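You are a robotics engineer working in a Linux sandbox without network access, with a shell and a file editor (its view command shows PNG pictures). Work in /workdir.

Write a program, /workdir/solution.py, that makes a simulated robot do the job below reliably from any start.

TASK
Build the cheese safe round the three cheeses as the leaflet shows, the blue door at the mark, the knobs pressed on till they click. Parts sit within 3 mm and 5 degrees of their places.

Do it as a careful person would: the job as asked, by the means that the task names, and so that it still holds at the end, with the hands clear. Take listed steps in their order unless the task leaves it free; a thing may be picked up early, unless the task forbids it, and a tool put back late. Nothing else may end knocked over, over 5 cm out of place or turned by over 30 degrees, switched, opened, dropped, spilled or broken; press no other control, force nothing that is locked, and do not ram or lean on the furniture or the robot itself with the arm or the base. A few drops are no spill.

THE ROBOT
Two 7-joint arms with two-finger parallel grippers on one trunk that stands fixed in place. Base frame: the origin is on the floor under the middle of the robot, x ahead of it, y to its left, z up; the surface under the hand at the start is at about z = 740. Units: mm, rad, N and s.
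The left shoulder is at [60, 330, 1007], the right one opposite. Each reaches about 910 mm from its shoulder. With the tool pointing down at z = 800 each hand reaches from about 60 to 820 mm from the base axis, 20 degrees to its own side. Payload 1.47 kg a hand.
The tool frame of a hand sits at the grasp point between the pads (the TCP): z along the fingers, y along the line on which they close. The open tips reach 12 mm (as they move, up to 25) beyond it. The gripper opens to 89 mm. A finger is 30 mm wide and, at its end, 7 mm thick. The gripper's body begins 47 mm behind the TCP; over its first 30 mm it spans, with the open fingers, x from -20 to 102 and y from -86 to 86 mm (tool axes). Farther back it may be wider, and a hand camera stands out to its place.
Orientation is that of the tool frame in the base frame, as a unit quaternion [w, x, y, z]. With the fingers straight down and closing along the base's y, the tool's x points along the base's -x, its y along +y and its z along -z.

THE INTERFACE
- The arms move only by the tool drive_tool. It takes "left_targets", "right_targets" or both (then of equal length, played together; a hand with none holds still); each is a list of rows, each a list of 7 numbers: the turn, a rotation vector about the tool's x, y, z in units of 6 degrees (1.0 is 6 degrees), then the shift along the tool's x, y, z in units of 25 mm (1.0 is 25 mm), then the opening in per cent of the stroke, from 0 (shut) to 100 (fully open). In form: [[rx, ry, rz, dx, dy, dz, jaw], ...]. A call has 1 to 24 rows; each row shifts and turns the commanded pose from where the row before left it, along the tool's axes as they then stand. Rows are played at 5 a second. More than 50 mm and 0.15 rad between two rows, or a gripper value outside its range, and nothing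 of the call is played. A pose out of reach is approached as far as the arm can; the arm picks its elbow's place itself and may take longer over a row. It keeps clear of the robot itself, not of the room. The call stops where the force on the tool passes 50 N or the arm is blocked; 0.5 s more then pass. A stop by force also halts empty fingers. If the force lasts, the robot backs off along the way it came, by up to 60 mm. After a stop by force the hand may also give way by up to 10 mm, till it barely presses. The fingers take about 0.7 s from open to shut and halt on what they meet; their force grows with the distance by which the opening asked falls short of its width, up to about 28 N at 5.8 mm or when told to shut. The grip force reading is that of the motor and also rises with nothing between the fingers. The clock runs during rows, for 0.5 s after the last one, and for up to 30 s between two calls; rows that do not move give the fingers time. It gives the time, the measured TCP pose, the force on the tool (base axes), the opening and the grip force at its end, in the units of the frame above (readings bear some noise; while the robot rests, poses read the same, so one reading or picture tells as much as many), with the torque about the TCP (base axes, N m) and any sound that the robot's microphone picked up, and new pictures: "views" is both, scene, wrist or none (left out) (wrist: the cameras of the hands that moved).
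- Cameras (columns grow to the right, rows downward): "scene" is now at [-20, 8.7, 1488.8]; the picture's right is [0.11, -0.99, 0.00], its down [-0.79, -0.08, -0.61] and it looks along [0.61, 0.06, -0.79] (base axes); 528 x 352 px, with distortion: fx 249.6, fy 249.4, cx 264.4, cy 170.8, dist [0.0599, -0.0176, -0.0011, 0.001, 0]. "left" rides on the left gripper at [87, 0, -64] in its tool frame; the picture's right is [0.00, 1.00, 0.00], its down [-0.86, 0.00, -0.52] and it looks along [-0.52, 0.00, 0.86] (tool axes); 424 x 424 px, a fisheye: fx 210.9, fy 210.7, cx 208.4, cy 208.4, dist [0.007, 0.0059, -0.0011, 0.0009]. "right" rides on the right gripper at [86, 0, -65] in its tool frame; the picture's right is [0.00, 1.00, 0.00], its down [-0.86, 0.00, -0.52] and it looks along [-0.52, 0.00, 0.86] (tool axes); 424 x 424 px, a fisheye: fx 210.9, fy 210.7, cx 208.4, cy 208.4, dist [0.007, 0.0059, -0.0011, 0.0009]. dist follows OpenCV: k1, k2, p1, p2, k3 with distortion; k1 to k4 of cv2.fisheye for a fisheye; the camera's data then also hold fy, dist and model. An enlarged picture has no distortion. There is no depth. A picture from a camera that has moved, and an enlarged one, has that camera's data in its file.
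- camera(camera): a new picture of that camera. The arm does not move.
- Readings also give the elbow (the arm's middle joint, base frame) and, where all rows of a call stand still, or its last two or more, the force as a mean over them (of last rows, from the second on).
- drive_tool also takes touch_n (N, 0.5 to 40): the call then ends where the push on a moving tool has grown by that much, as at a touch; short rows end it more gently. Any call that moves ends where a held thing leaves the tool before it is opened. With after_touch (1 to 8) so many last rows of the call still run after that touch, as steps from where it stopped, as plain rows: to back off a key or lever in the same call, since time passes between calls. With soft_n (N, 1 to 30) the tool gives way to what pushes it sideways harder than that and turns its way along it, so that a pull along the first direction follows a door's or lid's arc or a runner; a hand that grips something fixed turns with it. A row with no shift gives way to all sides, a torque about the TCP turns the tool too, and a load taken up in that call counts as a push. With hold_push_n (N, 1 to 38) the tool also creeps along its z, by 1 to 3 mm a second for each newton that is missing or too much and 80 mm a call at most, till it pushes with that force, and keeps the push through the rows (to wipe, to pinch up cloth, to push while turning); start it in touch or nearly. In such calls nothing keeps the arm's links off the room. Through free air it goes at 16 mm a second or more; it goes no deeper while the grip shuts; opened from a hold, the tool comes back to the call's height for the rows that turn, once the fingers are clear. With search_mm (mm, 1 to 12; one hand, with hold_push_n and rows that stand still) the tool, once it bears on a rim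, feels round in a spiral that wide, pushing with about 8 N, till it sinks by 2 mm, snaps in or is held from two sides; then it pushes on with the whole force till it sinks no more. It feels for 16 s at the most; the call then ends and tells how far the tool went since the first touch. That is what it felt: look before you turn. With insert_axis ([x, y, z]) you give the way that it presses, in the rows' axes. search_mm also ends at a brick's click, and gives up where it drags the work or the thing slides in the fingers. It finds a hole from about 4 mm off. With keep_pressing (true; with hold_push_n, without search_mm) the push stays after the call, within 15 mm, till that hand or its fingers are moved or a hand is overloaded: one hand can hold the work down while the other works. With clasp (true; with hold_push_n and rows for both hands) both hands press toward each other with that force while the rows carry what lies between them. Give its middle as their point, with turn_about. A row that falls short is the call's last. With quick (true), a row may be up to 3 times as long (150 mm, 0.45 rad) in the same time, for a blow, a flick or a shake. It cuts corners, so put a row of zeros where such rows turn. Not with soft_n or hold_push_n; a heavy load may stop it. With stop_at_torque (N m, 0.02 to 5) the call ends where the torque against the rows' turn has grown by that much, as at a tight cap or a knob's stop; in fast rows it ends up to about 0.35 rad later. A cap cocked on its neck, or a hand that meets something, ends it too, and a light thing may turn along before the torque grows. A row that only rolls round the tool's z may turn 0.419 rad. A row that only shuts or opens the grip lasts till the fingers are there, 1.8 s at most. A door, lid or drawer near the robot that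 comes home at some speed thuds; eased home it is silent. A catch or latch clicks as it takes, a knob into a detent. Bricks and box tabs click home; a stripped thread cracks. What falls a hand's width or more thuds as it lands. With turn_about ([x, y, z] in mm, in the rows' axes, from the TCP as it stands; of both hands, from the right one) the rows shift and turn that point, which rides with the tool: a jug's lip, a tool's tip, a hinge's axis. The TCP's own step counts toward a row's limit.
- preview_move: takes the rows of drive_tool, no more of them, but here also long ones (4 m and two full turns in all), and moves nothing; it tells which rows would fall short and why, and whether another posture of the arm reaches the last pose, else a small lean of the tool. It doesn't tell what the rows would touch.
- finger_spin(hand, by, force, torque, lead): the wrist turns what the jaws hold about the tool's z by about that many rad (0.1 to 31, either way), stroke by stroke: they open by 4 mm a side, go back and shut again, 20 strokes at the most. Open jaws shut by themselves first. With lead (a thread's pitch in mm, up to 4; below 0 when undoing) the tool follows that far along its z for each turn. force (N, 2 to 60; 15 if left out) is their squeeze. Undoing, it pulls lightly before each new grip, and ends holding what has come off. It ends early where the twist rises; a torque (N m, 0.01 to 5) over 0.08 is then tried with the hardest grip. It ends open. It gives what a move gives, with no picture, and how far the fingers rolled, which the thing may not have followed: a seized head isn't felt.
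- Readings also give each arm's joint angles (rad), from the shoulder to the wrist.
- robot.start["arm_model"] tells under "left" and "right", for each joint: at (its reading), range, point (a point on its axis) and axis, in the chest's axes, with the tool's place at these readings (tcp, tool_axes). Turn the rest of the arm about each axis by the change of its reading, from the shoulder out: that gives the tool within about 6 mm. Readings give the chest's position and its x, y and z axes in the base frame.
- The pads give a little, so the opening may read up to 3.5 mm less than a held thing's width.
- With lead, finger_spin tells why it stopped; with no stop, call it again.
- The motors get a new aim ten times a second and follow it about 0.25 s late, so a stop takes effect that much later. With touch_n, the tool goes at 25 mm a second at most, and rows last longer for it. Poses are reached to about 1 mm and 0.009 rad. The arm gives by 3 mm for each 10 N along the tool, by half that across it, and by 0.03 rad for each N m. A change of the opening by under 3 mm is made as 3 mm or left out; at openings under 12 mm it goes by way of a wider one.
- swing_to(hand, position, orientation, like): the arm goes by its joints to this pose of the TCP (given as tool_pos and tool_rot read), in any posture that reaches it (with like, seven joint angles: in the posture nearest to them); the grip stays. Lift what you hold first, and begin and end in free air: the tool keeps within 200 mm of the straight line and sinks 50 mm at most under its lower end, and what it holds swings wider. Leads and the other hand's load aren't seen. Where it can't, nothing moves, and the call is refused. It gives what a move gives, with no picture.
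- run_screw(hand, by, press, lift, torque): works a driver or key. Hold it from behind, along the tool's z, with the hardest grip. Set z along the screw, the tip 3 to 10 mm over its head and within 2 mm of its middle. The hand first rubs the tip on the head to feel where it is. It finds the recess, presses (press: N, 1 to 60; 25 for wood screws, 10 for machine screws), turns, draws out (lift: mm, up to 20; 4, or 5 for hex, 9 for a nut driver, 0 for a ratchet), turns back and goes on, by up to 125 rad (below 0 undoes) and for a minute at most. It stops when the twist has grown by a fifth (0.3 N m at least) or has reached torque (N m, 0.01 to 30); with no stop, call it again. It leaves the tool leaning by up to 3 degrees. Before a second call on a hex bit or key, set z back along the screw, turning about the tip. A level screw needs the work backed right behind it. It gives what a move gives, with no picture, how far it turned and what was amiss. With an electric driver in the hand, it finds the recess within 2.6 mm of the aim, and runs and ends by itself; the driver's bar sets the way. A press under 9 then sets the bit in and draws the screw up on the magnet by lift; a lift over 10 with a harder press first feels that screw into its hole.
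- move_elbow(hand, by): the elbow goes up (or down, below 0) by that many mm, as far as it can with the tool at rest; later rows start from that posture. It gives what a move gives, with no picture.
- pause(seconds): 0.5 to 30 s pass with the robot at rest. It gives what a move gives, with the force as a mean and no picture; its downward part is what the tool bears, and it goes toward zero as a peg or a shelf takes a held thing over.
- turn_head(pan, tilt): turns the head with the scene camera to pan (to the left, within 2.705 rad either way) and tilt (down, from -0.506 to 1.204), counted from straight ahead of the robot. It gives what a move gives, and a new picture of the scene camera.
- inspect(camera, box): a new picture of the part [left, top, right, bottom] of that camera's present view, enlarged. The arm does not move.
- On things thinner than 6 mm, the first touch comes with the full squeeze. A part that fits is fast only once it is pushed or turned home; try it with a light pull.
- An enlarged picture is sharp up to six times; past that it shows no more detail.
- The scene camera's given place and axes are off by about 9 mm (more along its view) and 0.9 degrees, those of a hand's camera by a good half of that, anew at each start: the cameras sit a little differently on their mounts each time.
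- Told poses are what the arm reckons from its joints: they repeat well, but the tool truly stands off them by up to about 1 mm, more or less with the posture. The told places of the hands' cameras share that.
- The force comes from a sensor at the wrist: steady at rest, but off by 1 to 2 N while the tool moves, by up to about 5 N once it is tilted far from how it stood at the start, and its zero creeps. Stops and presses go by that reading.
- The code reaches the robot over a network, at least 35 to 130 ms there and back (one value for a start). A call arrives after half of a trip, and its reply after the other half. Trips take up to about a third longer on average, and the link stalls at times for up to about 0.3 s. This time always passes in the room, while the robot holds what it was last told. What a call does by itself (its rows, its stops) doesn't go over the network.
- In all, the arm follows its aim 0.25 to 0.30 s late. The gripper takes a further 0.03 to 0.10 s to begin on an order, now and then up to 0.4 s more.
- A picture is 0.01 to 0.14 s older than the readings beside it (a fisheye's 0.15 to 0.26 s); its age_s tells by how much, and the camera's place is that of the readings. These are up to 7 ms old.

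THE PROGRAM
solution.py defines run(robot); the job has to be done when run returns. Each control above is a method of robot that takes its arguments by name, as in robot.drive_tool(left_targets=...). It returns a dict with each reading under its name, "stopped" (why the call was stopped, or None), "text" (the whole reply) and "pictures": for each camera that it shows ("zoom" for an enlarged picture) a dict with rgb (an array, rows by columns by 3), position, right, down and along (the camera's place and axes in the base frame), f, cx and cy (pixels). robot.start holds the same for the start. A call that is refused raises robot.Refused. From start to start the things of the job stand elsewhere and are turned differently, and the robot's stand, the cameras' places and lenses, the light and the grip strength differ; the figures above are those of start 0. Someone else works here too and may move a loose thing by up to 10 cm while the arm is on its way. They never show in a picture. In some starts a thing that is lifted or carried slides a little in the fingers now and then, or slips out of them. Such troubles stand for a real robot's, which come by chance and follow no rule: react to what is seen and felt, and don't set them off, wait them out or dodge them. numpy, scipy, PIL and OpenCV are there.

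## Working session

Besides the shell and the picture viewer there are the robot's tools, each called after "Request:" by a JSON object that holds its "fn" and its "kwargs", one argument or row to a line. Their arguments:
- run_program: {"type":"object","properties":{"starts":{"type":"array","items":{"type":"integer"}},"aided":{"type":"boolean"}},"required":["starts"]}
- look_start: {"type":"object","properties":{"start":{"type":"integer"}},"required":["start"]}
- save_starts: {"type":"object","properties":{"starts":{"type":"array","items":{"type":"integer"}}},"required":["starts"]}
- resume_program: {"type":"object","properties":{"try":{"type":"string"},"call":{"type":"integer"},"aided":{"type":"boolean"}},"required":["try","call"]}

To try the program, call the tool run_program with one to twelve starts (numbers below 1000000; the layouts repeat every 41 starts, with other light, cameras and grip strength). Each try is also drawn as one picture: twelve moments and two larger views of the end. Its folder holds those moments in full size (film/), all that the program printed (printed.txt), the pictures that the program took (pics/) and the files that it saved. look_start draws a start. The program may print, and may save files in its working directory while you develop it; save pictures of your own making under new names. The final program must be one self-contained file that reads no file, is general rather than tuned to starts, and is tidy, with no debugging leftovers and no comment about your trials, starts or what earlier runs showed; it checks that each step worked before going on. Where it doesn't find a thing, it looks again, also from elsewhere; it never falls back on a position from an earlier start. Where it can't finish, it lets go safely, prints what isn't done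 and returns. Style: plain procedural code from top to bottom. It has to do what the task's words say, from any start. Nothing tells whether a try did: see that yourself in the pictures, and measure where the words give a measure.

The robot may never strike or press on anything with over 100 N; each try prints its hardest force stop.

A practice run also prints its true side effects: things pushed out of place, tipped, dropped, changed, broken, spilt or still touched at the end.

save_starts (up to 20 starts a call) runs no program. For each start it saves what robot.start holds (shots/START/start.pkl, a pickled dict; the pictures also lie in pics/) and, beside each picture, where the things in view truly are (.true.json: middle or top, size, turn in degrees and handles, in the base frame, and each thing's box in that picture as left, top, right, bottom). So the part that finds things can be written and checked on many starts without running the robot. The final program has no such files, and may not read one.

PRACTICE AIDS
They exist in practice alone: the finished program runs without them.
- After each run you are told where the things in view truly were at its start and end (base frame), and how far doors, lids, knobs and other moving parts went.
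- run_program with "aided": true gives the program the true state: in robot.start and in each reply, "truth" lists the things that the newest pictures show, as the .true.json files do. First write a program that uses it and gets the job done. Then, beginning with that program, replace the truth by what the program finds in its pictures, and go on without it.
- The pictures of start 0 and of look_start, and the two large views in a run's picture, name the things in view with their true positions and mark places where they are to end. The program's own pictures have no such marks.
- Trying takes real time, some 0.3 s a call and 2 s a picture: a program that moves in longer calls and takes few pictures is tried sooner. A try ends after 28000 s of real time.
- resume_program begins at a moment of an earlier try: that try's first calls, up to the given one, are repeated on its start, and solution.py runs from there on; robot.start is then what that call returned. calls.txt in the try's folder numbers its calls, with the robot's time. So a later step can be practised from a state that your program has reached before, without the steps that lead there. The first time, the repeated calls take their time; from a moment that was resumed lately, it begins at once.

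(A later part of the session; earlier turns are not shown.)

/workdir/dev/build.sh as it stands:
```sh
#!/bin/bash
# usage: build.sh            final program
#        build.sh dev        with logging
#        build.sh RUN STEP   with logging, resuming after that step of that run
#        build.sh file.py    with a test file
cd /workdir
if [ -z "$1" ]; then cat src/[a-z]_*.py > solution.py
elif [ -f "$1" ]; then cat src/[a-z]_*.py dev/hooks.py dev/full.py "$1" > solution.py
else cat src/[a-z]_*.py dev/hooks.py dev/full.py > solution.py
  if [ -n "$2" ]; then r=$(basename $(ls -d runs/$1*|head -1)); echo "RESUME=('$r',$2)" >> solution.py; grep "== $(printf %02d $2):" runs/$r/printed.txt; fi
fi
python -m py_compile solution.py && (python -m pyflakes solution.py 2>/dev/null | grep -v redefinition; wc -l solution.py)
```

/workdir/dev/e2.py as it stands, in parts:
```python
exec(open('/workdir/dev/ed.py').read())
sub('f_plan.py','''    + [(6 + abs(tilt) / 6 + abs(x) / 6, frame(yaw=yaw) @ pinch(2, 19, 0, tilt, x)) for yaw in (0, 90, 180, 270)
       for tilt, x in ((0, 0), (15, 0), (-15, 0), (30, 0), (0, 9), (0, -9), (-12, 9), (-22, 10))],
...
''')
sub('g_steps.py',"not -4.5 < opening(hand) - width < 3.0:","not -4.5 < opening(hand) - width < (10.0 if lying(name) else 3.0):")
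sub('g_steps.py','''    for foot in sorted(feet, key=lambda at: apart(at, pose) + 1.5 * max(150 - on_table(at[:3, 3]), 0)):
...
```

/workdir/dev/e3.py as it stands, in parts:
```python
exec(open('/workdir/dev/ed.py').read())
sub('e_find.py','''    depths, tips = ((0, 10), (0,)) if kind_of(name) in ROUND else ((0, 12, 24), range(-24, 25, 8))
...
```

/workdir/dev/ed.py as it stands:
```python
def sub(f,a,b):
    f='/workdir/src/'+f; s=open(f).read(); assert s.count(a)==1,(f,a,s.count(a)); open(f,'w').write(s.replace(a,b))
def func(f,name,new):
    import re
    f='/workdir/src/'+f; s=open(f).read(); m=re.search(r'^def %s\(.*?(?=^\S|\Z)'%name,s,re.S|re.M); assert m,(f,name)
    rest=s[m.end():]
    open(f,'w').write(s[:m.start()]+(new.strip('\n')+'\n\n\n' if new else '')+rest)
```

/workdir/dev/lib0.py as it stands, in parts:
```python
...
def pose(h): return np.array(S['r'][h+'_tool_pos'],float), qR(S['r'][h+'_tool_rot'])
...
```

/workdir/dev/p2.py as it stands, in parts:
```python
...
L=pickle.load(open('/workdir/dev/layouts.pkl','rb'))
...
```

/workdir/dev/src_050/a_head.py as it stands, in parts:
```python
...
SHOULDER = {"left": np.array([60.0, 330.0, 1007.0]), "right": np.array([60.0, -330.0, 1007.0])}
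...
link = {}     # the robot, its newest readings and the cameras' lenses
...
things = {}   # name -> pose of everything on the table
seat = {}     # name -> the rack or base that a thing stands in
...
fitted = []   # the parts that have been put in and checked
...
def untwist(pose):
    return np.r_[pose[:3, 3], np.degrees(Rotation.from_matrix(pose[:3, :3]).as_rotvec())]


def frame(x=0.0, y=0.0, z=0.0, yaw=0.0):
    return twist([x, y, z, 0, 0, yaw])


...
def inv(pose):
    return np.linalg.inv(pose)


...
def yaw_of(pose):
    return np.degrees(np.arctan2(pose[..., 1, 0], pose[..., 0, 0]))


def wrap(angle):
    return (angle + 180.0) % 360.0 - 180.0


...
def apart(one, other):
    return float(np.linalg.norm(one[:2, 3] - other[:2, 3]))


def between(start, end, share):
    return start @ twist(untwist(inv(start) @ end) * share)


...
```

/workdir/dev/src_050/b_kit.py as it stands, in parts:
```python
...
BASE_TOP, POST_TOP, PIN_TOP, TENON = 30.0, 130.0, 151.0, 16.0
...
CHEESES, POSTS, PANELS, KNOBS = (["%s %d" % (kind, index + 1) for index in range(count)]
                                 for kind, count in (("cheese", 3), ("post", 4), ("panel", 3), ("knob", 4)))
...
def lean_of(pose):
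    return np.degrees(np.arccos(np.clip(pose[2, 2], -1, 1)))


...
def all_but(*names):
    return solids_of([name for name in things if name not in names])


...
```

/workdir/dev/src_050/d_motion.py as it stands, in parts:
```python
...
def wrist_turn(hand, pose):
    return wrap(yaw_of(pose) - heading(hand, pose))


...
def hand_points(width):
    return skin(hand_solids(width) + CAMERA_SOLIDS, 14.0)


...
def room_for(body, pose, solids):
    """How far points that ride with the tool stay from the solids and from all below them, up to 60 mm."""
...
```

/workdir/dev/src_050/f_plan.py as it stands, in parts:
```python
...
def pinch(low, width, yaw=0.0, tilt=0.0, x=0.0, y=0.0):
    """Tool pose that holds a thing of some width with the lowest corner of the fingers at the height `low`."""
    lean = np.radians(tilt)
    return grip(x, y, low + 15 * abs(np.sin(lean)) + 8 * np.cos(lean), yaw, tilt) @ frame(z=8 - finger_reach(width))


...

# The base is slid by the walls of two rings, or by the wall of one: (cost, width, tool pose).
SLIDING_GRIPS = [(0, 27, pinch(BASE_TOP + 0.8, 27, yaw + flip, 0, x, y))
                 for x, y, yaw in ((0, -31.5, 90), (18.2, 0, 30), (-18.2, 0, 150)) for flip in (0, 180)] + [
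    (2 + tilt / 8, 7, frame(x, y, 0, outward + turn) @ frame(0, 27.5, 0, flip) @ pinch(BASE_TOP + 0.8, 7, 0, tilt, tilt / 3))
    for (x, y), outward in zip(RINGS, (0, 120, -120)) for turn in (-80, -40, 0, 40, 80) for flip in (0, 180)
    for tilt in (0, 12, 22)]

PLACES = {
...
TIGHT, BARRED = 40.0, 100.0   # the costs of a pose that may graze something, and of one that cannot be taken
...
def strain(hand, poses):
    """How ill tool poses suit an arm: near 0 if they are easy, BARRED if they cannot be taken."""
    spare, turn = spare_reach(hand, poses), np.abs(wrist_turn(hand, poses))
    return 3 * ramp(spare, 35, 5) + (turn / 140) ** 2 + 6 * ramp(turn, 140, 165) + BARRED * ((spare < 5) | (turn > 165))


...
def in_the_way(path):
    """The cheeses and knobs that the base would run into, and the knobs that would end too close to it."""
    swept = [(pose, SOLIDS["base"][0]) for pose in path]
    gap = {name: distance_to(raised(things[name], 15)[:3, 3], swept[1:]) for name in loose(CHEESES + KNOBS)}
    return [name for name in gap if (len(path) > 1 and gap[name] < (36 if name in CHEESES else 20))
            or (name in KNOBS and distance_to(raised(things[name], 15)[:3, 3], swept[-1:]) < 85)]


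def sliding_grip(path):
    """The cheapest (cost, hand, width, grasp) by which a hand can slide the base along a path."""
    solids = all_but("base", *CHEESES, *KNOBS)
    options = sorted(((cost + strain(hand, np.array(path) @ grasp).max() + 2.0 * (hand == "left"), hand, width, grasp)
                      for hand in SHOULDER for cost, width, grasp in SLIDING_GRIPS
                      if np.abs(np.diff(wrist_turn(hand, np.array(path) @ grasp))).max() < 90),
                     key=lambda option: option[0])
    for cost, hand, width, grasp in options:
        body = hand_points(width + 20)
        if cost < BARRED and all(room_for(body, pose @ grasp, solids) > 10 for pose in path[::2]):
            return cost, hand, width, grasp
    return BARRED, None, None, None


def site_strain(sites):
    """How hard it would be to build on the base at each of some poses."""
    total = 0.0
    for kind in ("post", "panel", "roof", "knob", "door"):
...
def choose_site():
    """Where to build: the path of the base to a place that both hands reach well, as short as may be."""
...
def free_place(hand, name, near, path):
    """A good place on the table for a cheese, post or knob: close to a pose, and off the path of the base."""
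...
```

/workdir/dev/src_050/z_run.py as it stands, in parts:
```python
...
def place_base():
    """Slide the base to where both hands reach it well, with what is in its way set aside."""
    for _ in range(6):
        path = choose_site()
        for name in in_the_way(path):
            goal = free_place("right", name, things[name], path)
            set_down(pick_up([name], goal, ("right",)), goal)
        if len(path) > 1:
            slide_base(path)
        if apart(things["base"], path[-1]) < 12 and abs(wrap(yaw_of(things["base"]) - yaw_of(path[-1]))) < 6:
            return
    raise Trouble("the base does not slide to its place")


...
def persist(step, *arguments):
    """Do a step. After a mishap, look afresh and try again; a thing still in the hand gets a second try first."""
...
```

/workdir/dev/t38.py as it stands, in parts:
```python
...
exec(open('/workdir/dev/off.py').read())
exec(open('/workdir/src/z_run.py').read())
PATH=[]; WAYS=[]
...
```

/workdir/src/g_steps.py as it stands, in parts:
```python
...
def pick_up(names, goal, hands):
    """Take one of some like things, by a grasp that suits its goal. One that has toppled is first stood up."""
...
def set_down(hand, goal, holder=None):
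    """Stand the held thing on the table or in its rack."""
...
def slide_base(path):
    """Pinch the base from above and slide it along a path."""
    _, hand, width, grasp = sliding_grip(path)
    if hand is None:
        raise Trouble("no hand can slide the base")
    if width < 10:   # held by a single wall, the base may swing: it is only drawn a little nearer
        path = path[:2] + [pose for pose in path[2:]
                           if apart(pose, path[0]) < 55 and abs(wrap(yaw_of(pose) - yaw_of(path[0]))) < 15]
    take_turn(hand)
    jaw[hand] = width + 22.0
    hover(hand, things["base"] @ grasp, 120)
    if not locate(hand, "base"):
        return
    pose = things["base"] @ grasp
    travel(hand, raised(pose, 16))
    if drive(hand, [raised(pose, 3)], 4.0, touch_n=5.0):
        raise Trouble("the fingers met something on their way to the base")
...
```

```bash
cd /workdir && cat src/c_vision.py
```

```text
# ---------------------------------------------------------------- seeing

def picture(raw, camera):
    told = np.eye(4)
    told[:3] = np.array([raw["right"], raw["down"], raw["along"], raw["position"]], float).T
    told[:3, :3] = Rotation.from_matrix(told[:3, :3]).as_matrix()
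    hand = camera if camera in SHOULDER else link["at work"]
    hidden_by = [(tool(hand), solid + [[-0.5], [0.5]]) for solid in hand_solids(opening(hand))]
    soft = cv2.GaussianBlur(np.asarray(raw["rgb"], np.float32), (0, 0), 0.7)
    return dict(raw, camera=camera, told=told, soft=soft, hidden_by=hidden_by)


def eye_of(pic):
    return pic["told"] @ twist(mount[pic["camera"]])


def project(lens, eye, points):
    local = apply(inv(eye), points)
    k = lens.get("dist")
    if lens.get("model") == "fisheye":
        radius = np.hypot(local[..., 0], local[..., 1]) + 1e-9
        angle = np.arctan2(radius, local[..., 2])
        flat = local[..., :2] * (angle * np.polyval([k[3], k[2], k[1], k[0], 1], angle ** 2) / radius)[..., None]
    else:
        flat = local[..., :2] / np.maximum(local[..., 2:], 1e-3)
        if k is not None:
            square = np.minimum((flat ** 2).sum(-1, keepdims=True), 3.0)
            flat = flat * np.polyval([k[4], k[1], k[0], 1], square)
    return flat * [lens["f"], lens.get("fy", lens["f"])] + [lens["cx"] - 0.5, lens["cy"] - 0.5]


def in_picture(pic, pixels, border=2):
    rows, columns = pic["soft"].shape[:2]
    return ((pixels > border) & (pixels < [columns - 1 - border, rows - 1 - border])).all(-1)


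def sample(image, pixels):
    pixels = pixels.astype(np.float32)
    return cv2.remap(image, pixels[..., 0], pixels[..., 1], cv2.INTER_LINEAR, borderMode=cv2.BORDER_REPLICATE)


def hidden(points, eye, solids):
    """Which points lie behind one of the solids."""
    result = np.zeros(len(points), bool)
    for pose, solid in solids:
        back = inv(pose)
        start = apply(back, points)
        way = apply(back, eye[:3, 3]) - start + 1e-9
        low, high = (solid[0] + 0.1 - start) / way, (solid[1] - 0.1 - start) / way
        result |= np.maximum(np.minimum(low, high).max(1), 0) < np.minimum(np.maximum(low, high).min(1), 1)
    return result


def colours(pic):
    """Maps from 0 to 1 of the kit's colours, judged against the green of the table."""
    if "colours" not in pic:
        tone = np.log(pic["soft"] + 8.0)
        green = (tone[..., 1] - tone[..., 0] > 0.13) & (tone[..., 1] - tone[..., 2] > 0.1) & (tone[..., 1] > 3.8)
        if green.mean() > 0.02:
            link["green", pic["camera"]] = np.median(tone[green], 0)
        tone = tone - link.get(("green", pic["camera"]), np.log([98.0, 133.0, 100.0]))
        red, blue, light = tone[..., 0] - tone[..., 1], tone[..., 2] - tone[..., 1], tone[..., 1]
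        warm = ramp(red, 0.2, 0.34) * ramp(red - blue, 0.25, 0.4)
        wood = warm * ramp(light, -0.25, -0.05) * ramp(red, 0.8, 0.65)
        green = ramp(red, 0.25, 0.12) * ramp(blue, 0.3, 0.18) * ramp(light, -1.1, -0.8)
        maps = {"green": green, "covered": 1 - green, "warm": warm, "wood": wood, "dark": (warm - wood) * ramp(red, 0.4, 0.55),
                "yellow": warm * ramp(blue, -0.12, -0.22) * ramp(light, -0.5, -0.3) * ramp(red, 0.7, 0.6),
                "blue": ramp(blue - red, 0.25, 0.45) * ramp(blue, 0.25, 0.4),
                "white": ramp(red, 0.12, 0.22) * ramp(blue, 0.08, 0.18) * ramp(light, 0.0, 0.2)}
        pic["colours"] = {name: image.astype(np.float32) for name, image in maps.items()}
    return pic["colours"]


def plan_view(pics, colour, xs, ys, z):
    """One colour as seen on a level plane; later pictures cover earlier ones."""
    points = np.stack(np.meshgrid(xs, ys, [z], indexing="ij"), -1)[:, :, 0]
    layer = np.zeros(points.shape[:2], np.float32)
    for pic in pics:
        pixels = project(pic, eye_of(pic), points)
        layer = np.where(in_picture(pic, pixels), sample(colours(pic)[colour], pixels), layer)
    return layer


def spot(pics, patches, area, yaws=(0.0,), count=1, gap=3.0, z=TABLE, known=()):
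    """The best places (score, pose) within an area for a pattern of coloured patches. A patch with a weight
    below zero counts against a place. Where one of the known solids is seen, the pictures tell nothing."""
    pad = int(max(np.abs(points[:, :2]).sum(1).max() for _, _, points in patches) / gap) + 2
    xs, ys = (np.arange(low - pad * gap, high + (pad + 1) * gap, gap) for low, high in (area[:2], area[2:]))
    rows, columns, grid = len(xs) - 2 * pad, len(ys) - 2 * pad, lattice(xs, ys, [z])
    layers, padded, eye = {}, [(pose, solid + [[-4], [4]]) for pose, solid in known], eye_of(pics[0])
    for colour, against, height in {(colour, weight < 0, up) for colour, weight, points in patches for up in points[:, 2]}:
        layer, rays = plan_view(pics, colour, xs, ys, z + height), grid + [0, 0, height] - eye[:3, 3]
        ends = eye[:3, 3] + rays * (z + 5 - eye[2, 3]) / rays[:, 2:]
        layer[hidden(ends, eye, padded).reshape(layer.shape)] = 0.0 if against else 0.4
        layers[colour, against, height] = layer
    best, best_yaw = np.full((rows, columns), -9.0), np.zeros((rows, columns))
    for yaw in yaws:
        score = np.zeros((rows, columns), np.float32)
        for colour, weight, points in patches:
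            cells = np.rint(apply(frame(yaw=yaw), points)[:, :2] / gap).astype(int) + pad
            for (i, j), height in zip(cells, points[:, 2]):
                score += layers[colour, weight < 0, height][i:i + rows, j:j + columns] * np.float32(weight / len(points))
        score = cv2.GaussianBlur(score, (0, 0), 0.7)
        best_yaw[score > best] = yaw
        best = np.maximum(best, score)
    best /= sum(weight for _, weight, _ in patches if weight > 0)
    size = min(np.linalg.norm(points[:, :2], axis=1).max() for _, _, points in patches)
    found = []
    for _ in range(count):
        i, j = np.unravel_index(best.argmax(), best.shape)
        found.append((float(best[i, j]), frame(xs[i + pad], ys[j + pad], z, best_yaw[i, j])))
        best[np.hypot(*np.ogrid[-i:rows - i, -j:columns - j]) * gap < 1.5 * size + 8] = -9.0
    return found


def outline(pic, kind, pose, edges, others):
    """Visible points along the edges of a shape, in its own axes, each with its edge's direction."""
    if edges is not None:
        return points_along(pic, pose, edges, others + [(pose, solid) for solid in SOLIDS[kind]])
    rim = np.vstack([circle(0, 0, radius, z, 48) for radius, z in ROUND[kind]])
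    rim = rim[cv2.convexHull(project(pic, eye_of(pic), apply(pose, rim)).astype(np.float32), returnPoints=False)[:, 0]]
    level = apply(inv(pose), eye_of(pic)[:3, 3])[2]
    end = [] if 0 < level < ROUND[kind][-1][1] else hoop(0, 0, *ROUND[kind][0 if level <= 0 else -1], 32)
    return points_along(pic, pose, list(zip(rim, np.roll(rim, 1, 0))) + end, others)


def points_along(pic, pose, edges, solids):
    eye, edges = eye_of(pic), np.array(edges, float)
    lengths = np.linalg.norm(edges[:, 1] - edges[:, 0], axis=1)
    counts = np.clip(lengths / 1.2, 1, 10 + lengths / 8).astype(int)
    which = np.repeat(np.arange(len(edges)), counts)
    share = np.concatenate([(np.arange(count) + 1.0) / (count + 1) for count in counts])
    way = (edges[:, 1] - edges[:, 0])[which]
    points = edges[which, 0] + share[:, None] * way
    world = apply(pose, points)
    seen = in_picture(pic, project(pic, eye, world), 4) & ~hidden(world, eye, solids + pic["hidden_by"])
    return points[seen], (way / lengths[which, None])[seen]


def edge_profiles(pic, pose, points, ways, reach, lit=False):
    """Pixels and normals of edge points, and the contrast at each half pixel along the normals.
    With `lit`, an edge counts in full only if its left side is the lighter one."""
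    eye = eye_of(pic)
    pixels = project(pic, eye, apply(pose, points))
    along = project(pic, eye, apply(pose, points + 0.1 * ways)) - pixels
    along /= np.linalg.norm(along, axis=1, keepdims=True) + 1e-12
    normals = along[:, ::-1] * [1, -1]
    line = pixels[:, None] + np.arange(-2 * reach - 1, 2 * reach + 2)[None, :, None] * normals[:, None] / 2
    tone = sum(sample(pic["soft"], line + side * along[:, None]) for side in (-1.5, 0, 1.5)) / 360
    step = tone[:, 2:] - tone[:, :-2]
    return pixels, normals, np.linalg.norm(step, axis=2) * np.where(lit & (step[..., 0] < 0), 0.03, 1.0)


def sensitivity(pic, pose, points, normals):
    """How far each edge point moves across its edge, in pixels, per mm or degree of the shape."""
    eye = eye_of(pic)
    pixels = project(pic, eye, apply(pose, points))
    return np.stack([((project(pic, eye, apply(pose @ twist(step), points)) - pixels) * normals).sum(1) / 0.01
                     for step in 0.01 * np.eye(6)], 1)


def edge_matches(pic, pose, points, ways, reach, lit):
    """Edge points with the pixel and normal of the edge found next to each."""
    pixels, normals, contrast = edge_profiles(pic, pose, points, ways, reach, lit)
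    peak = (contrast[:, 1:-1] >= contrast[:, :-2]) & (contrast[:, 1:-1] > contrast[:, 2:])
    nearness = np.exp(-(np.arange(1 - 2 * reach, 2 * reach) / (1.5 * reach)) ** 2)
    strength = contrast[:, 1:-1] * peak
    index, rows = (np.sqrt(strength) * nearness).argmax(1), np.arange(len(points))
    before, middle, after = (contrast[rows, index + shift] for shift in range(3))
    offset = (index + 1 - 2 * reach + 0.5 * (before - after) / np.minimum(before - 2 * middle + after, -1e-6)) / 2
    good = strength[rows, index] > 0.025
    return points[good], (pixels + offset[:, None] * normals)[good], normals[good]


def fit(pics, kind, pose, span, slack=None, edges=None, others=(), pivot=np.eye(4)):
    """Lay a shape's edges on the pictures. It is searched within `span` (a twist about `pivot`), then eased
    in within `slack`. Gives the pose and the share of its visible edges that was found."""
    lit = edges is None and kind in LIT
    edges = EDGES.get(kind) if edges is None else edges
    span = np.array(span, float)
    free = np.flatnonzero(span)
    slack = span if slack is None else np.array(slack, float)

    def views(at):
        shapes = [(pic, *outline(pic, kind, at @ inv(pivot), edges, list(others))) for pic in pics]
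        return [(pic, apply(inv(pivot), points), ways @ pivot[:3, :3]) for pic, points, ways in shapes if len(points)]

    pose = pose @ pivot
    for scale, steps in ((1.0, 21), (0.2, 11)):
        tries = np.zeros((steps ** len(free), 6))
        tries[:, free] = list(itertools.product(*[np.linspace(-scale, scale, steps) * span[i] for i in free]))
        score, toll = np.zeros(len(tries)), 0.015 * ((tries[:, free] / span[free]) ** 2).sum(1)
        for pic, points, ways in views(pose):
            moves = sensitivity(pic, pose, points, edge_profiles(pic, pose, points, ways, 1)[1])
            far = np.abs(moves) @ span * scale
            reach = int(min(far.max(), 150)) + 3
            contrast = edge_profiles(pic, pose, points, ways, reach, lit)[2]
            width = max(0.7, np.median(far) / (steps - 1))
            contrast = cv2.dilate(contrast / (contrast + 0.1), np.ones((1, 2 * int(width) + 1), np.uint8))
            contrast = cv2.GaussianBlur(contrast, (0, 0), width, sigmaY=0.01)
            for row, move in zip(contrast, moves):
                score += row[np.clip(np.rint(2 * (tries @ move + reach)).astype(int), 0, len(row) - 1)] - toll
        pose = pose @ twist(tries[score.argmax()])
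    start, share = pose, 0.0
    for reach in (4, 3, 2, 2):
        rows, misses, total = [np.zeros((0, 6))], [np.zeros(0)], 0
        for pic, points, ways in views(pose):
            total += len(points)
            points, pixels, normals = edge_matches(pic, pose, points, ways, reach, lit)
            rows.append(sensitivity(pic, pose, points, normals))
            misses.append(((pixels - project(pic, eye_of(pic), apply(pose, points))) * normals).sum(1))
        allowed = np.clip(0.5 * np.linalg.norm(np.vstack(rows)[:, :3], axis=1), 1.0, 2.0)
        rows, misses = np.vstack(rows) * slack, np.concatenate(misses)
        if len(misses) < 12:
            return pose @ inv(pivot), 0.0
        moved, step = untwist(inv(start) @ pose) / np.maximum(slack, 1e-3) * (slack > 0), np.zeros(6)
        for _ in range(6):
            weights = 1 / (1 + ((misses - rows @ step) / (0.2 * reach)) ** 2) ** 2
            step = np.linalg.solve((rows.T * weights) @ rows + np.eye(6), (rows.T * weights) @ misses - moved)
        pose = pose @ twist(step * slack)
        share = np.count_nonzero(np.abs(misses - rows @ step) < allowed) / total
    return pose @ inv(pivot), share


def turned_by_grooves(pic, pose):
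    """A post's pose, turned by quarters so that its grooves lie where the picture shows them.
    A groove on the far side shows less plainly than one that faces the camera."""
    turns, grooved = [pose @ frame(yaw=turn) for turn in (0, 90, 180, 270)], []
    for turn in turns:
        points, ways = points_along(pic, turn, GROOVE, [])
        contrast = edge_profiles(pic, turn, points, ways, 2, True)[2].max(1) if len(points) else np.zeros(1)
        facing = np.cos(np.arctan2(*apply(inv(turn), eye_of(pic)[:3, 3])[1::-1]))
        grooved.append(np.mean(contrast / (contrast + 0.1)) - 0.12 * facing)
    return turns[np.argmax(grooved + np.roll(grooved, -1))]
```

```bash
cd /workdir && cat src/e_find.py
```

```text
# ---------------------------------------------------------------- finding things

def zoom(camera, eye, points):
    """An enlarged picture of the part of a camera's view that shows the points."""
    lens = link["lens", camera]
    size = np.array(lens["soft"].shape[1::-1], float)
    local = apply(inv(eye), points)
    flat = np.clip(local[:, :2] / np.maximum(local[:, 2:], 1.0), -1.3, 1.3)
    half = size * max(np.max(np.ptp(flat, axis=0) / size) / 2, (0.33 if camera in SHOULDER else 0.15) / size[1])
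    window = (flat.min(0) + flat.max(0)) / 2 + half * np.array([[-1, -1], [1, -1], [1, 1], [-1, 1]])
    pixels = np.clip(project(lens, np.eye(4), np.c_[window, np.ones(4)]), 0, size)
    left, top = np.maximum(pixels[0], [pixels[3, 0], pixels[1, 1]])
    right, bottom = np.minimum(pixels[2], [pixels[1, 0], pixels[3, 1]])
    if min(right - left, bottom - top) < 20:
        return picture(call("camera", camera=camera)["pictures"][camera], camera)
    return picture(call("inspect", camera=camera, box=[left, top, right, bottom])["pictures"]["zoom"], camera)


def look(hand, points=None):
    """A picture from a hand at rest: the whole view, or enlarged round the points."""
    call("pause", seconds=0.5)
    if points is None:
        return picture(call("camera", camera=hand)["pictures"][hand], hand)
    return zoom(hand, tool(hand) @ link["holder", hand] @ twist(mount[hand]), points)


def overview():
    """Pictures of the table from the head."""
    whole = link["head"] = picture(call("turn_head", pan=next(link["pans"]), tilt=0.85)["pictures"]["scene"], "scene")
    tiles = [lattice(xs, ys, [TABLE, TABLE + 60]) for xs in ((260, 610), (590, 980))
             for ys in ((-650, -210), (-230, 210), (190, 630))]
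    return [whole] + [zoom("scene", eye_of(whole), tile) for tile in tiles]


def riders(name):
    return [other for other in things if seat.get(other) == name]


def relocate(name, pose):
    """Note a thing's new place; what stands in it goes along. Once the roof is on, it stands for the whole safe."""
    if name == "roof" and name in fitted:
        name, pose = "base", pose @ inv(things[name]) @ things["base"]
    for other in riders(name):
        things[other] = pose @ inv(things[name]) @ things[other]
    things[name] = pose


def pattern(name):
    """The coloured patches of a thing together with all that stands in it."""
    others, kind = riders(name), kind_of(name)
    return (ON_WOOD if kind in ROUND and footing(name)[2, 3] > TABLE + 5 else PATCHES)[kind] + [
        (colour, 2 * weight / max(len(others), 4), np.round(apply(inv(things[name]) @ things[other], points)))
        for other in others for colour, weight, points in PATCHES[kind_of(other)] if weight > 0]


def loose(names):
    return [name for name in names if name in things and name not in seat]


def missing():
    held = [name for name, _ in load.values()]
    return [name for name in LARGE + CHEESES + KNOBS + sorted(fallen.intersection(POSTS)) if name not in [*things, *held]]


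def find_edge(pics):
    xs, ys = np.arange(150.0, 700.0, 2.0), np.arange(-300.0, 301.0, 20.0)
    green = cv2.erode(plan_view(pics, "green", xs, ys, TABLE - 35), np.ones((7, 1), np.uint8)) > 0.7
    link["edge"] = theilslopes(xs[green.argmax(0)] - 6, ys, method="joint")[:2]


def forget(name):
    for other in riders(name) + [name]:
        del things[other]
        seat.pop(other, None)


def accounted_for():
    return all_but() + [(pose, box(-12, 12, -12, 12, 0, KNOB_TOP)) for pose in refuted]


def survey(pics):
    """Look in pictures for the things whose places are not known."""
    survey_roof(pics)
    for name in [name for name in missing() if name in LARGE]:
        things[name] = np.eye(4)
        for other, place in RACKED.get(name, {}).items():
            things[other], seat[other] = place, name
        sweep = {"leaflet": 44, "post rack": 90}.get(name, 180)
        (score, pose), = spot(pics, pattern(name), TOP, np.arange(-sweep, sweep, 3) - 90)
        relocate(name, pose)
        if score < LEAST_SCORE[name]:
            forget(name)
    for kind in ROUND:
        wanted = [name for name in missing() if kind_of(name) == kind]
        if wanted:
            found = spot(pics, PATCHES[kind], TOP, count=len(wanted), known=accounted_for())
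            things.update({name: pose for name, (score, pose) in zip(wanted, found) if score > LEAST_SCORE[kind]})
    survey_tops(pics)
    survey_posts(pics)


def top_of_safe():
    return "roof" if "roof" in fitted else "base"


def survey_roof(pics):
    """Look for the fallen roof near where it fell: on the table, and on the posts."""
    if "roof" in fallen and "roof" not in things:
        (x, y), yaws = link["fell"][:2, 3], yaw_of(link["fell"]) + np.arange(-45, 46, 3)
        score, pose = max((spot(pics, PATCHES["roof"], (x - 180, x + 180, y - 180, y + 180), yaws, z=z)[0]
                           for z in (TABLE, TABLE + BASE_TOP + POST_TOP + 10)), key=lambda found: found[0])
        if score > 0.5:
            things["roof"] = pose


def survey_tops(pics):
    """Look for fallen cheeses and knobs on the roof and on the open base."""
    for holder, name in itertools.product(sorted({"roof", top_of_safe()}), sorted(fallen)):
        if holder in things and kind_of(name) in ROUND and name not in things:
            (x, y, z), solid = things[holder][:3, 3], SOLIDS[holder][0]
            found = spot(pics, ON_WOOD[kind_of(name)], (x - 145, x + 145, y - 145, y + 145), count=5,
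                         z=z + solid[1, 2], known=accounted_for())
            found = [pose for score, pose in found if score > 0.5 and np.abs((inv(things[holder]) @ pose)[:2, 3]).max() < 100]
            if found:
                things[name] = found[0]


def survey_posts(pics):
    """Look for a fallen post. From afar it looks much the same lying or standing, so both are tried in turn."""
    for name in [name for name in missing() if name in POSTS]:
        lean = 0 if len(refuted) % 2 else 90
        (score, pose), = spot(pics, FALLEN_POST[lean], TOP, TURNS, known=accounted_for())
        if score > 0.55:
            things[name] = pose @ resting("post", lean)


def fit_large(pics, name):
    """Fit a large thing where it is thought to be, and round about. Gives the best pose and the share of its edges
    that was found. Lying far off counts against a fit, most of all for the safe, which is measured at each step."""
    home, toll = things[name], 0.02 if name == top_of_safe() else 0.003
    best, most = (home, 0.0), 0.0
    for x, y, spans in [(0, 0, (1.5,))] + [(x, y, (7, 2)) for x, y in itertools.product((0, -11, 11), repeat=2)]:
        pose = frame(x, y) @ home
        for span in spans:
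            relocate(name, pose)
            pose, share = fit(pics, name, pose, [span, span, 0, 0, 0, 0.7 * span], [span, span, 0.5, 0.1, 0.1, 2],
                              others=all_but(name) + carried())
            pose = upright(pose, home[2, 3])
        merit = share - toll * apart(pose, home)
        if merit > most + 0.015:
            best, most = (pose, share), merit
        if most > 1 - max(0.05, 6 * toll) and len(spans) > 1:
            break
    relocate(name, home)
    return best


def refine(pics, name):
    """Better the place of a large thing by its edges in the head's enlarged pictures."""
    pose, share = fit_large(pics[1:], name)
    if share > 0.6:
        relocate(name, pose)


def follow(pics, name):
    """Look whether a thing has been moved a little way, and note where to. Tells whether it has."""
    (x, y, z), yaw, known = footing(name)[:3, 3], yaw_of(footing(name)), all_but(name, *riders(name))
    yaws = [yaw] if kind_of(name) in ROUND else yaw + np.arange(-45, 46, 3)
    (stays, _), = spot(pics, pattern(name), (x - 3, x + 3, y - 3, y + 3), [yaw], z=z, known=known)
    (score, pose), = spot(pics, pattern(name), (x - 135, x + 135, y - 135, y + 135), yaws, z=z, known=known)
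    if score < max(LEAST_SCORE[kind_of(name)], stays + 0.1):
        return False
    relocate(name, pose)
    return True


def on_table(points):
    """How far points lie behind the table's front edge."""
    return points[..., 0] - np.polyval(link["edge"], points[..., 1])


def adjust(camera, pics, poses, spread, base_known):
    """Find the error of a camera's place, and with it the base's place, from the base's edges in its pictures.
    `spread` is what the camera's shift, its turn and the arm's own error in each view may amount to."""
    scale = np.r_[np.repeat(spread[:2], 3), np.full(3, 0.01 if base_known else 1e3), np.full(3 * len(pics), spread[2])]
    matches = [edge_matches(pic, pose, *outline(pic, "base", pose, EDGES["base"], []), 2, True)
               for pic, pose in zip(pics, poses)]

    def misses(values):
        base = things["base"] @ frame(values[6], values[7], 0, values[8])
        eyes = [frame(*error) @ pic["told"] @ twist(values[:6]) for pic, error in zip(pics, values[9:].reshape(-1, 3))]
        pixels = np.concatenate([((project(pic, eye, apply(base, points)) - found) * normals).sum(1)
                                 for pic, eye, (points, found, normals) in zip(pics, eyes, matches)])
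        return np.r_[pixels / (1 + (pixels / 0.5) ** 2) ** 0.25, values / scale]

    solved = least_squares(misses, np.r_[mount[camera], np.zeros(len(scale) - 6)], x_scale="jac")
    mount[camera] = solved.x[:6]
    relocate("base", things["base"] @ frame(solved.x[6], solved.x[7], 0, solved.x[8]))
    return max(np.median(np.abs(solved.fun)) / 0.6, np.abs(solved.x[9:]).max() / 2.5) < 1


def corners_of(solids, margin):
    return np.vstack([apply(pose, lattice(*(solid + [[-margin], [margin]]).T)) for pose, solid in solids])


def carried():
    return [(tool(hand) @ held, solid) for hand, (name, held) in load.items() for solid in SOLIDS[kind_of(name)]]


def fit_base(pics, pose, depth, others=()):
    """Lay the base on pictures from a camera whose place is not yet known: it may be nearer or farther by `depth`."""
    way = (eye_of(pics[0]) - pose)[:3, 3]
    return max((fit(pics, "base", frame(*way / np.linalg.norm(way) * nearer) @ pose, [9, 9, 0, 0, 0, 4], [9, 9, 9, 1, 1, 4],
                    others=others) for nearer in np.linspace(-depth, depth, 9)), key=lambda found: found[1])


def calibrate(hand):
    """Look at the base from four sides to learn how the hand's camera sits."""
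    pics, poses = [], []
    for turn, aside in ((-85, 0), (-25, 70), (25, -70), (85, 0)):
        facing = heading(hand, grip(*things["base"][:3, 3]))
        view = frame(*things["base"][:2, 3], 0, facing) @ grip(-10, aside, TABLE + 245, turn)
        travel(hand, within_reach(hand, view, 15))
        pic = look(hand, corners_of(solids_of(["base"]), 20))
        x, y = things["base"][:2, 3]
        (_, pose), = spot([pic], PATCHES["base"], (x - 130, x + 130, y - 130, y + 130), TURNS)
        pose, share = fit_base([pic], pose, 22, all_but("base"))
        if share < 0.7:
            raise Trouble("the %s camera does not see the base" % hand)
        if apart(pose, things["base"]) > 20:
            relocate("base", upright(pose, TABLE))
        pics.append(pic)
        poses.append(pose)
    relocate("base", upright(poses[-1], TABLE))
    if not adjust(hand, pics, poses, (5.0, 0.35, 0.5), False):
        mount[hand] = np.zeros(6)
        raise Trouble("the views of the base do not agree")


def register_head(pics):
    """Learn how the head's camera sits from the base, whose place is known."""
    mount["scene"] = np.zeros(6)
    (_, pose), = spot(pics, PATCHES["base"], TOP, TURNS)
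    tiles = [pic for pic in pics[1:] if len(outline(pic, "base", pose, EDGES["base"], [])[0]) > 40]
    pose, _ = fit_base(tiles, pose, 52)
    for _ in range(2):
        adjust("scene", tiles, [pose] * len(tiles), (10.0, 0.7, 0.01), True)
        pose, share = fit(tiles, "base", things["base"], [2, 2, 0, 0, 0, 1], [3, 3, 3, 1, 1, 1])
    if share < 0.8:
        raise Trouble("the head does not see the base plainly")


def recognise_round(pic, name, others):
    """Measure a cheese or knob, whether it stands or has toppled."""
    kind, (x, y, z) = kind_of(name), footing(name)[:3, 3]
    (score, foot), = spot([pic], pattern(name), (x - 15, x + 15, y - 15, y + 15), [yaw_of(footing(name))], 1, 1.5, z, others)
    span, best, most = 0.65 * ROUND[kind][2][0], None, 0.7
    for lean, lift in RESTS[kind]:
        if lift and not BASE_TOP - 1 < z - TABLE < BASE_TOP + 1:
            continue
        rest, turning = raised(resting(kind, lean), lift), 0 < lean < 180
        for turn in range(0, 360, 30) if turning else (0,):
            start = foot @ frame(yaw=turn) @ rest
            pose, share = fit([pic], kind, start, [span, span, 0, 0, 0, 18 * turning],
                              [4, 4, 2, turning, 2 * turning, 18 * turning], others=others, pivot=inv(rest))
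            if share > most + 0.03 * turning:
                best, most = raised(pose, start[2, 3] - pose[2, 3]), share
        if lean == 0 and most > 0.84:
            break
    return best if score + most > 0.5 * LEAST_SCORE[kind] + 0.65 else None


def recognise_fallen_roof(pic, others):
    """Measure the roof where it may lie flat, on the tips of the pins, or askew on something."""
    level = upright(things["roof"], TABLE + (BASE_TOP + POST_TOP) * (things["roof"][2, 3] > TABLE + 100))
    starts = [level, raised(level, PIN_TOP - POST_TOP)] + [level @ twist([0, 0, 11, x, y, 0]) for x, y, _ in circle(0, 0, 7, 0, 8)]
    for span in (16, 5):
        found = sorted((fit([pic], "roof", start, [span, span, 0, 0, 0, span / 3], [span, span, 6, 3, 3, 2], others=others)
                        for start in starts), key=lambda one: -one[1])
        starts = [pose for pose, _ in found[:3]]
    return starts[0] if found[0][1] > 0.6 else None


def recognise_fallen_post(pic, name, others):
    """Measure a post that stands on its tenon, or that lies either way round, flat or with one end propped up."""
    if not lying(name):
        pose, share = max((fit([pic], "post", things[name] @ frame(yaw=turn), [14, 14, 0, 0, 0, 9], others=others)
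                           for turn in range(-45, 45, 15)), key=lambda one: one[1])
        return turned_by_grooves(pic, pose) if share > 0.6 else None
    (x, y), flat = footing(name)[:2, 3], resting("post", 90)
    yaws = yaw_of(footing(name)) + np.arange(-15, 16, 2.5)
    (_, foot), = spot([pic], FALLEN_POST[90], (x - 30, x + 30, y - 30, y + 30), yaws, 1, 2.0, TABLE, others)
    found = []
    for end, slope, roll in itertools.product((0, 180), (0, 9, -9, 18, -18), (0, 90, 180, 270)):
        start = foot @ frame(0, 0, 65 * abs(np.sin(np.radians(slope))), end) @ pitch(slope) @ flat @ frame(yaw=roll)
        pose, share = fit([pic], "post", start, [16, 8, 0, 0, 0, 5], [8, 4, abs(slope) / 2, 1, abs(slope) / 3, 3],
                          WHOLE_POST, others, frame(yaw=-roll) @ inv(flat))
        found.append((share - 0.05 * (slope != 0), pose @ frame(yaw=-roll)))
    merit, pose = max(found, key=lambda one: one[0])
    return pose if merit > 0.5 else None


def recognise_racked(pic, name, others):
    """Measure a post or sheet in its rack. A sheet may lean to either side of its slot."""
    kind, place = kind_of(name), things[seat[name]] @ RACKED[seat[name]][name]
    if kind == "post":
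        pose, share = fit([pic], kind, place, [3, 3, 0, 0, 0, 2], others=others)
        return turned_by_grooves(pic, pose) if share > 0.4 else None
    found = [fit([pic], kind, place @ twist([0, 0, 0, lean, 0, 0]), [1, 4, 0, 0, 0, 2], [1, 4, 0, 0.5, 0, 2], others=others)
             for lean in (0, 1.3, -1.3, 2.7, -2.7)]
    pose, share = max(found, key=lambda one: one[1] - 0.05 * apart(one[0], place))
    return pose if share > 0.55 else None


def recognise(pic, name):
    """Measure a thing close to where it is thought to be. Gives its pose, or None."""
    kind, others = kind_of(name), all_but(name) + carried()
    if kind in ROUND:
        return recognise_round(pic, name, others)
    if name == "roof" and name in fallen:
        return recognise_fallen_roof(pic, others)
    if kind == "post" and name not in seat:
        return recognise_fallen_post(pic, name, others)
    if seat.get(name) in RACKED:
        return recognise_racked(pic, name, others)
    if kind in HELD_EDGES:
        pose, share = fit([pic], kind, things[name], [3, 3, 0, 0, 0, 3], edges=HELD_EDGES[kind], others=others)
    else:
        pose, share = fit_large([pic], name)
    return pose if share > 0.55 + 0.2 * (apart(pose, things[name]) > 8) else None


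def locate(hand, name, pic=None):
    """Look at a thing from the hand. Tells whether it is where it was thought to be; if not, notes where it went."""
    if seat.get(name) in RACKED and not locate(hand, seat[name]):
        return False
    points = corners_of(solids_of([name]), 18)
    points[:, 2] = np.maximum(points[:, 2], points[:, 2].max() - 60)
    pic, before = pic or look(hand, points), things[name]
    pose = recognise(pic, name)
    if pose is not None:
        turned = np.linalg.norm(untwist(inv(before) @ pose)[3:])
        near = apart(pose, before) < 18 + 12 * (kind_of(name) in ROUND) and turned < 20
        relocate(name, pose)
        return near
    if name not in fallen and follow([look(hand)], seat.get(name, name)):
        return False
    if kind_of(name) in PROFILES and name not in seat:
        refuted.append(footing(name))
        forget(name)
    elif name in fallen:
        forget(name)
    raise Trouble("the %s is not where it was" % kind_of(name))


def fit_load(hand, pic, held, span, slack):
    """Lay the held thing on a picture, first across the jaws and then between them. Gives its pose in the
    tool's axes and its merit: the share of its edges that was found, less a little for having slid,
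    most of all sideways."""
    name, before = load[hand]
    kind, pose = kind_of(name), tool(hand) @ held
    free = np.array([1, 1, 1, 1, kind not in ROUND, 1])
    across = np.array([0, 1, 0, 1, 0, 1])
    for wide, near in ((span * across, slack * across), (span * free * (1 - across), slack * free)):
        pose, share = fit([pic], kind, pose, wide, near, HELD_EDGES.get(kind), all_but(), inv(held))
    slide = untwist(inv(tool(hand)) @ pose @ inv(before))
    way = tool(hand)[:3, :3] @ slide[:3]
    return inv(tool(hand)) @ pose, share - 0.003 * (abs(way[2]) + 3 * np.hypot(*way[:2]) + abs(slide[4]))


def search_load(hand, pic, slack):
    """Find the held thing in a picture, wherever in the jaws it may have slid."""
    name, held = load[hand]
    depths, tips = ((0, 10), (0,)) if kind_of(name) in ROUND else (range(0, 45, 11), range(-24, 25, 8))
    starts = [twist([x, 0, z, 0, tip, 0]) @ held for x in (0, -10, 10) for z in depths for tip in tips]
    for count in (6, 2, 1):
        found = sorted((fit_load(hand, pic, start, [6, 0, 7, 0, 5, 0], slack) for start in starts), key=lambda one: -one[1])
        starts = [pose for pose, _ in found[:count]]
    if found[0][1] < (0.58 if pic["camera"] == "scene" else 0.45):
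        raise Trouble("the %s is not seen in the fingers" % kind_of(name))
    load[hand] = name, starts[0]


def edge_on(hand):
    """Whether the hand holds a sheet by its faces, so that its camera sees only the edge, which tells little."""
    name, held = load[hand]
    return kind_of(name) in ("panel", "door") and not by_ends(name, inv(held))


def between_pads(held):
    """The pose of a sheet in the tool's axes, laid flat into the middle of the jaws."""
    pose = twist([0, 0, 0, *np.degrees(np.cross(held[:3, 1], [0, held[1, 1], 0]))]) @ held
    return frame(y=-pose[1, 3]) @ pose


def measure_load(hand):
    """See how the held thing lies in the fingers now."""
    name, held = load[hand]
    pic = look(hand, corners_of(carried(), 12))
    if edge_on(hand):
        load[hand] = name, fit_load(hand, pic, between_pads(held), [0, 2, 0, 0, 0, 0], [0.5, 1, 0, 0.5, 0, 0.7])[0]
    else:
        search_load(hand, pic, [2, 1, 2, 0.5, 2, 0.7])
    link["hanging"] = force(hand)[2]


def wake(robot):
    link.update({"robot": robot, "now": dict(robot.start), "heard": "", "at work": "right", "bound for": (None, None),
                 "pans": itertools.cycle((0.0, 0.1, -0.1))})
    for camera, raw in robot.start["pictures"].items():
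        link["lens", camera], mount[camera] = picture(raw, camera), np.zeros(6)
    for hand in SHOULDER:
        link["holder", hand], jaw[hand] = inv(tool(hand)) @ link["lens", hand]["told"], STROKE
```

```bash
cd /workdir && cat > /tmp/e.py <<'EOF'
exec(open('/workdir/dev/ed.py').read())
sub('f_plan.py','''# The base is slid by the walls of two rings, or by the wall of one: (cost, width, tool pose).
SLIDING_GRIPS = [(0, 27, pinch(BASE_TOP + 0.8, 27, yaw + flip, 0, x, y))
                 for x, y, yaw in ((0, -31.5, 90), (18.2, 0, 30), (-18.2, 0, 150)) for flip in (0, 180)] + [
    (2 + tilt / 8, 7, frame(x, y, 0, outward + turn) @ frame(0, 27.5, 0, flip) @ pinch(BASE_TOP + 0.8, 7, 0, tilt, tilt / 3))
    for (x, y), outward in zip(RINGS, (0, 120, -120)) for turn in (-80, -40, 0, 40, 80) for flip in (0, 180)
    for tilt in (0, 12, 22)]
''','''# The base is pinched by the walls of two rings, or the shut tips hook into one: (cost, width, tool pose).
SLIDING_GRIPS = [(0, 27, pinch(BASE_TOP + 0.8, 27, yaw + flip, 0, x, y))
                 for x, y, yaw in ((0, -31.5, 90), (18.2, 0, 30), (-18.2, 0, 150)) for flip in (0, 180)]
SLIDING_GRIPS += [(3 + tilt / 8, 0, pinch(BASE_TOP + 0.8, 0, yaw, tilt, x, y))
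                  for x, y in RINGS for yaw in range(0, 360, 30) for tilt in (0, 12, 22)]
''')
func('f_plan.py','sliding_grip','''def sliding_grip(path):
    """The cheapest (cost, hand, width, grasp) by which a hand can slide the base along a path.
    A hook should lie on the line of the pull, and pull away from its camera's side."""
    solids, way, options = all_but("base", *CHEESES, *KNOBS), (inv(path[0]) @ path[-1])[:3, 3], []
    way /= max(np.linalg.norm(way), 1.0)
    for hand, (cost, width, grasp) in itertools.product(SHOULDER, SLIDING_GRIPS):
        poses = np.array(path) @ grasp
        if width == 0:
            cost += abs(np.cross(way, grasp[:3, 3])[2]) / 12 + 4 * (way @ grasp[:3, 0] + 1)
        if np.abs(np.diff(wrist_turn(hand, poses))).max() < 90:
            options.append((cost + strain(hand, poses).max() + 2.0 * (hand == "left"), hand, width, grasp))
    for cost, hand, width, grasp in sorted(options, key=lambda option: option[0]):
        body = hand_points(width + 20)
        if cost < BARRED and all(room_for(body, pose @ grasp, solids) > 10 for pose in path[::2]):
            return cost, hand, width, grasp
    return BARRED, None, None, None
''')
sub('g_steps.py','''    """Pinch the base from above and slide it along a path."""''','''    """Take the base by its rings and slide it along a path. On a hook it may swing, so it is only drawn a little way."""''')
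sub('g_steps.py','''    if width < 10:   # held by a single wall, the base may swing: it is only drawn a little nearer
        path = path[:2] + [pose for pose in path[2:]
                           if apart(pose, path[0]) < 55 and abs(wrap(yaw_of(pose) - yaw_of(path[0]))) < 15]
''','''    if width == 0:
        path = [frame(*pose[:3, 3], yaw_of(path[0])) for pose in path if apart(pose, path[0]) < 85]
''')
sub('z_run.py','''            set_down(pick_up([name], goal, ("right",)), goal)
''','''            if apart(goal, things[name]) > 25:
                set_down(pick_up([name], goal, ("right",)), goal)
''')
EOF
python /tmp/e.py && dev/build.sh && cat > dev/t41.py <<'EOF'
exec(open('/workdir/dev/p2.py').read().split("if __name__")[0])
for s in (map(int,sys.argv[1:]) if sys.argv[1:] else sorted(L)):
    things.clear(); seat.clear(); fitted.clear(); things.update(L[s][0]); seat.update(L[s][1]); link['edge']=L[s][2]
    out=f"{s}:"
    for k in range(5):
        t=time.time(); path=choose_site(); t=time.time()-t
        if len(path)==1: out+=' stay'; break
        c,h,w,g=sliding_grip(path)
        out+=f" [{path[0][:2,3].round()}->{path[-1][:2,3].round()} turn {wrap(yaw_of(path[-1])-yaw_of(path[0])):.0f} c {c:.1f} {h} w{w} {t:.0f}s"
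        for n in in_the_way(path): things[n]=free_place('right',n,things[n],path)
        if w is None: break
        if w: out+=']'; break
        way=(inv(path[0])@path[-1])[:3,3]; way/=np.linalg.norm(way)
        out+=f" tilt {180-lean_of(g):.0f} off {np.cross(way,g[:3,3])[2]:.0f} dir {way@g[:3,0]:.2f}]"
        p=[frame(*pose[:3, 3], yaw_of(path[0])) for pose in path if apart(pose, path[0]) < 85][-1]
        d=apart(p,path[0]); things['base']=between(path[0],p,max(d-15,0)/max(d,1))
    print(out,flush=True)
EOF
cat dev/off.py | head -20; (python dev/t41.py $(seq 0 20) > /tmp/a.txt 2>&1 & python dev/t41.py $(seq 21 40) > /tmp/b.txt 2>&1; wait); cat /tmp/a.txt /tmp/b.txt
```

```text
1968 solution.py
# offline loader
import sys, pickle, json, time, glob
from PIL import Image
for f in sorted(glob.glob('/workdir/src/[a-y]_*.py')): exec(compile(open(f).read(),f,'exec'))
np.set_printoptions(precision=2,suppress=True,linewidth=200)
for c in('scene','left','right'): mount[c]=np.zeros(6)
def loadpic(path):
    d=json.load(open(path+'.json')); d['rgb']=np.array(Image.open(path+'.png').convert('RGB')); return d
def truth(s): return json.load(open(f'/workdir/shots/{s}/pics/000_scene.true.json'))['things']
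def draw(pic,items,k=2):
    im=cv2.resize(np.asarray(pic['rgb']),None,fx=k,fy=k,interpolation=cv2.INTER_CUBIC)
    for kind,pose,edges in items:
        pts,_=outline(pic,kind,pose,EDGES.get(kind) if edges is None else edges,[])
        if len(pts):
            for u in project(pic,eye_of(pic),apply(pose,pts)): cv2.circle(im,tuple(np.rint(((u+.5)*k-.5)*16).astype(int).tolist()),14,(255,0,255),-1,cv2.LINE_AA,4)
    return im
def save(ims,cols,name='/workdir/dev/m.png'):
    h=max(i.shape[0] for i in ims); w=max(i.shape[1] for i in ims); rows=(len(ims)+cols-1)//cols
    M=np.zeros((rows*h,cols*w,3),np.uint8)
    for k,i in enumerate(ims): M[(k//cols)*h:(k//cols)*h+i.shape[0],(k%cols)*w:(k%cols)*w+i.shape[1]]=i
0: [[722. -12.]->[530. -70.] turn -15 c 4.5 right w0 3s tilt 0 off -1 dir -1.00] [[671. -36.]->[530. -60.] turn -15 c 0.1 right w27 1s]
1: [[583.  57.]->[550.  90.] turn 0 c 0.0 right w27 5s]
2: [[628.  95.]->[520. 130.] turn 13 c 0.6 right w27 16s]
3: [[575.   0.]->[490. -10.] turn 0 c 0.0 right w27 14s]
4: [[709.  59.]->[580.   0.] turn -98 c 2.2 left w27 2s]
5: [[560. -31.]->[480. -30.] turn -2 c 0.0 right w27 3s]
6: [[625.  57.]->[530.  60.] turn 0 c 0.0 right w27 8s]
7: [[659.  78.]->[540.  70.] turn 49 c 1.8 right w27 9s]
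8: [[604.  56.]->[540.  60.] turn 0 c 0.0 right w27 16s]
9: [[733.  -3.]->[600.  10.] turn 34 c 6.5 right w0 5s tilt 12 off -21 dir -0.94] [[670.   3.]->[580.  30.] turn 49 c 0.0 right w27 1s]
10: stay
11: [[671. -34.]->[480. -40.] turn -9 c 0.0 right w27 3s]
12: [[690. 122.]->[530.  60.] turn -9 c 2.0 left w27 5s]
13: [[678.  22.]->[500.   0.] turn 0 c 0.1 right w27 5s]
14: [[609.   1.]->[500. -10.] turn 0 c 0.0 right w27 4s]
15: [[635.  17.]->[530.  30.] turn 0 c 0.0 right w27 7s]
16: stay
17: [[640. -15.]->[480. -30.] turn -9 c 0.0 right w27 6s]
18: [[563.  57.]->[540.  50.] turn 0 c 0.0 right w27 8s]
19: [[572.  10.]->[510.  20.] turn 0 c 0.0 right w27 6s]
20: [[713.  79.]->[530. 110.] turn 11 c 2.9 left w27 4s]
21: [[595.  93.]->[540.  70.] turn 26 c 0.1 right w27 12s]
22: [[645. 109.]->[540.  80.] turn 0 c 2.0 right w27 5s]
23: [[ 564. -122.]->[490. -40.] turn -26 c 0.0 right w27 3s]
24: [[708. -12.]->[530.  40.] turn 19 c 1.2 right w27 2s]
25: [[558.  71.]->[540.  70.] turn -7 c 0.0 right w27 6s]
26: [[643.  69.]->[540.  80.] turn 0 c 0.3 right w27 5s]
27: [[ 643. -164.]->[500. -90.] turn -88 c 0.2 right w27 2s]
28: [[604.  23.]->[550. 100.] turn 18 c 0.0 right w27 13s]
29: [[686. -24.]->[500.  30.] turn 0 c 0.2 right w27 10s]
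30: [[640. 101.]->[530.  60.] turn -14 c 1.7 right w27 12s]
31: [[593. -50.]->[490.  30.] turn 39 c 0.0 right w27 18s]
32: [[665.  17.]->[550.  50.] turn 0 c 0.1 right w27 9s]
33: [[599. 110.]->[530.  60.] turn 33 c 0.1 right w27 11s]
34: [[781.  -1.]->[600.  10.] turn -13 c 8.3 right w0 2s tilt 22 off -24 dir -0.89] [[720.   3.]->[600.  10.] turn -13 c 2.0 right w27 1s]
35: [[ 675. -118.]->[530. -90.] turn 9 c 0.0 right w27 2s]
36: [[679.  20.]->[530.  50.] turn -11 c 0.1 right w27 4s]
37: [[ 702. -141.]->[530. -30.] turn -33 c 0.3 right w27 2s]
38: [[594.  29.]->[510.  20.] turn -8 c 0.1 right w27 19s]
39: [[565.  88.]->[530. 100.] turn 0 c 0.0 right w27 7s]
40: [[673. -24.]->[530.  40.] turn 3 c 0.0 right w27 2s]
```

```bash
cd /workdir && cat > dev/x_hook.py <<'EOF'
def build():
    persist(find_kit)
    persist(place_base)
_sb=slide_base
def slide_base(path):
    c,h,w,g=sliding_grip(path); print('  slide',round(c,1),h,w,'tilt',round(180-lean_of(g)) if h else None)
    b=things['base']; _sb(path); print('  slid',untwist(things['base'])-untwist(b))
EOF
dev/build.sh dev/x_hook.py
```

```text
2104 solution.py
```

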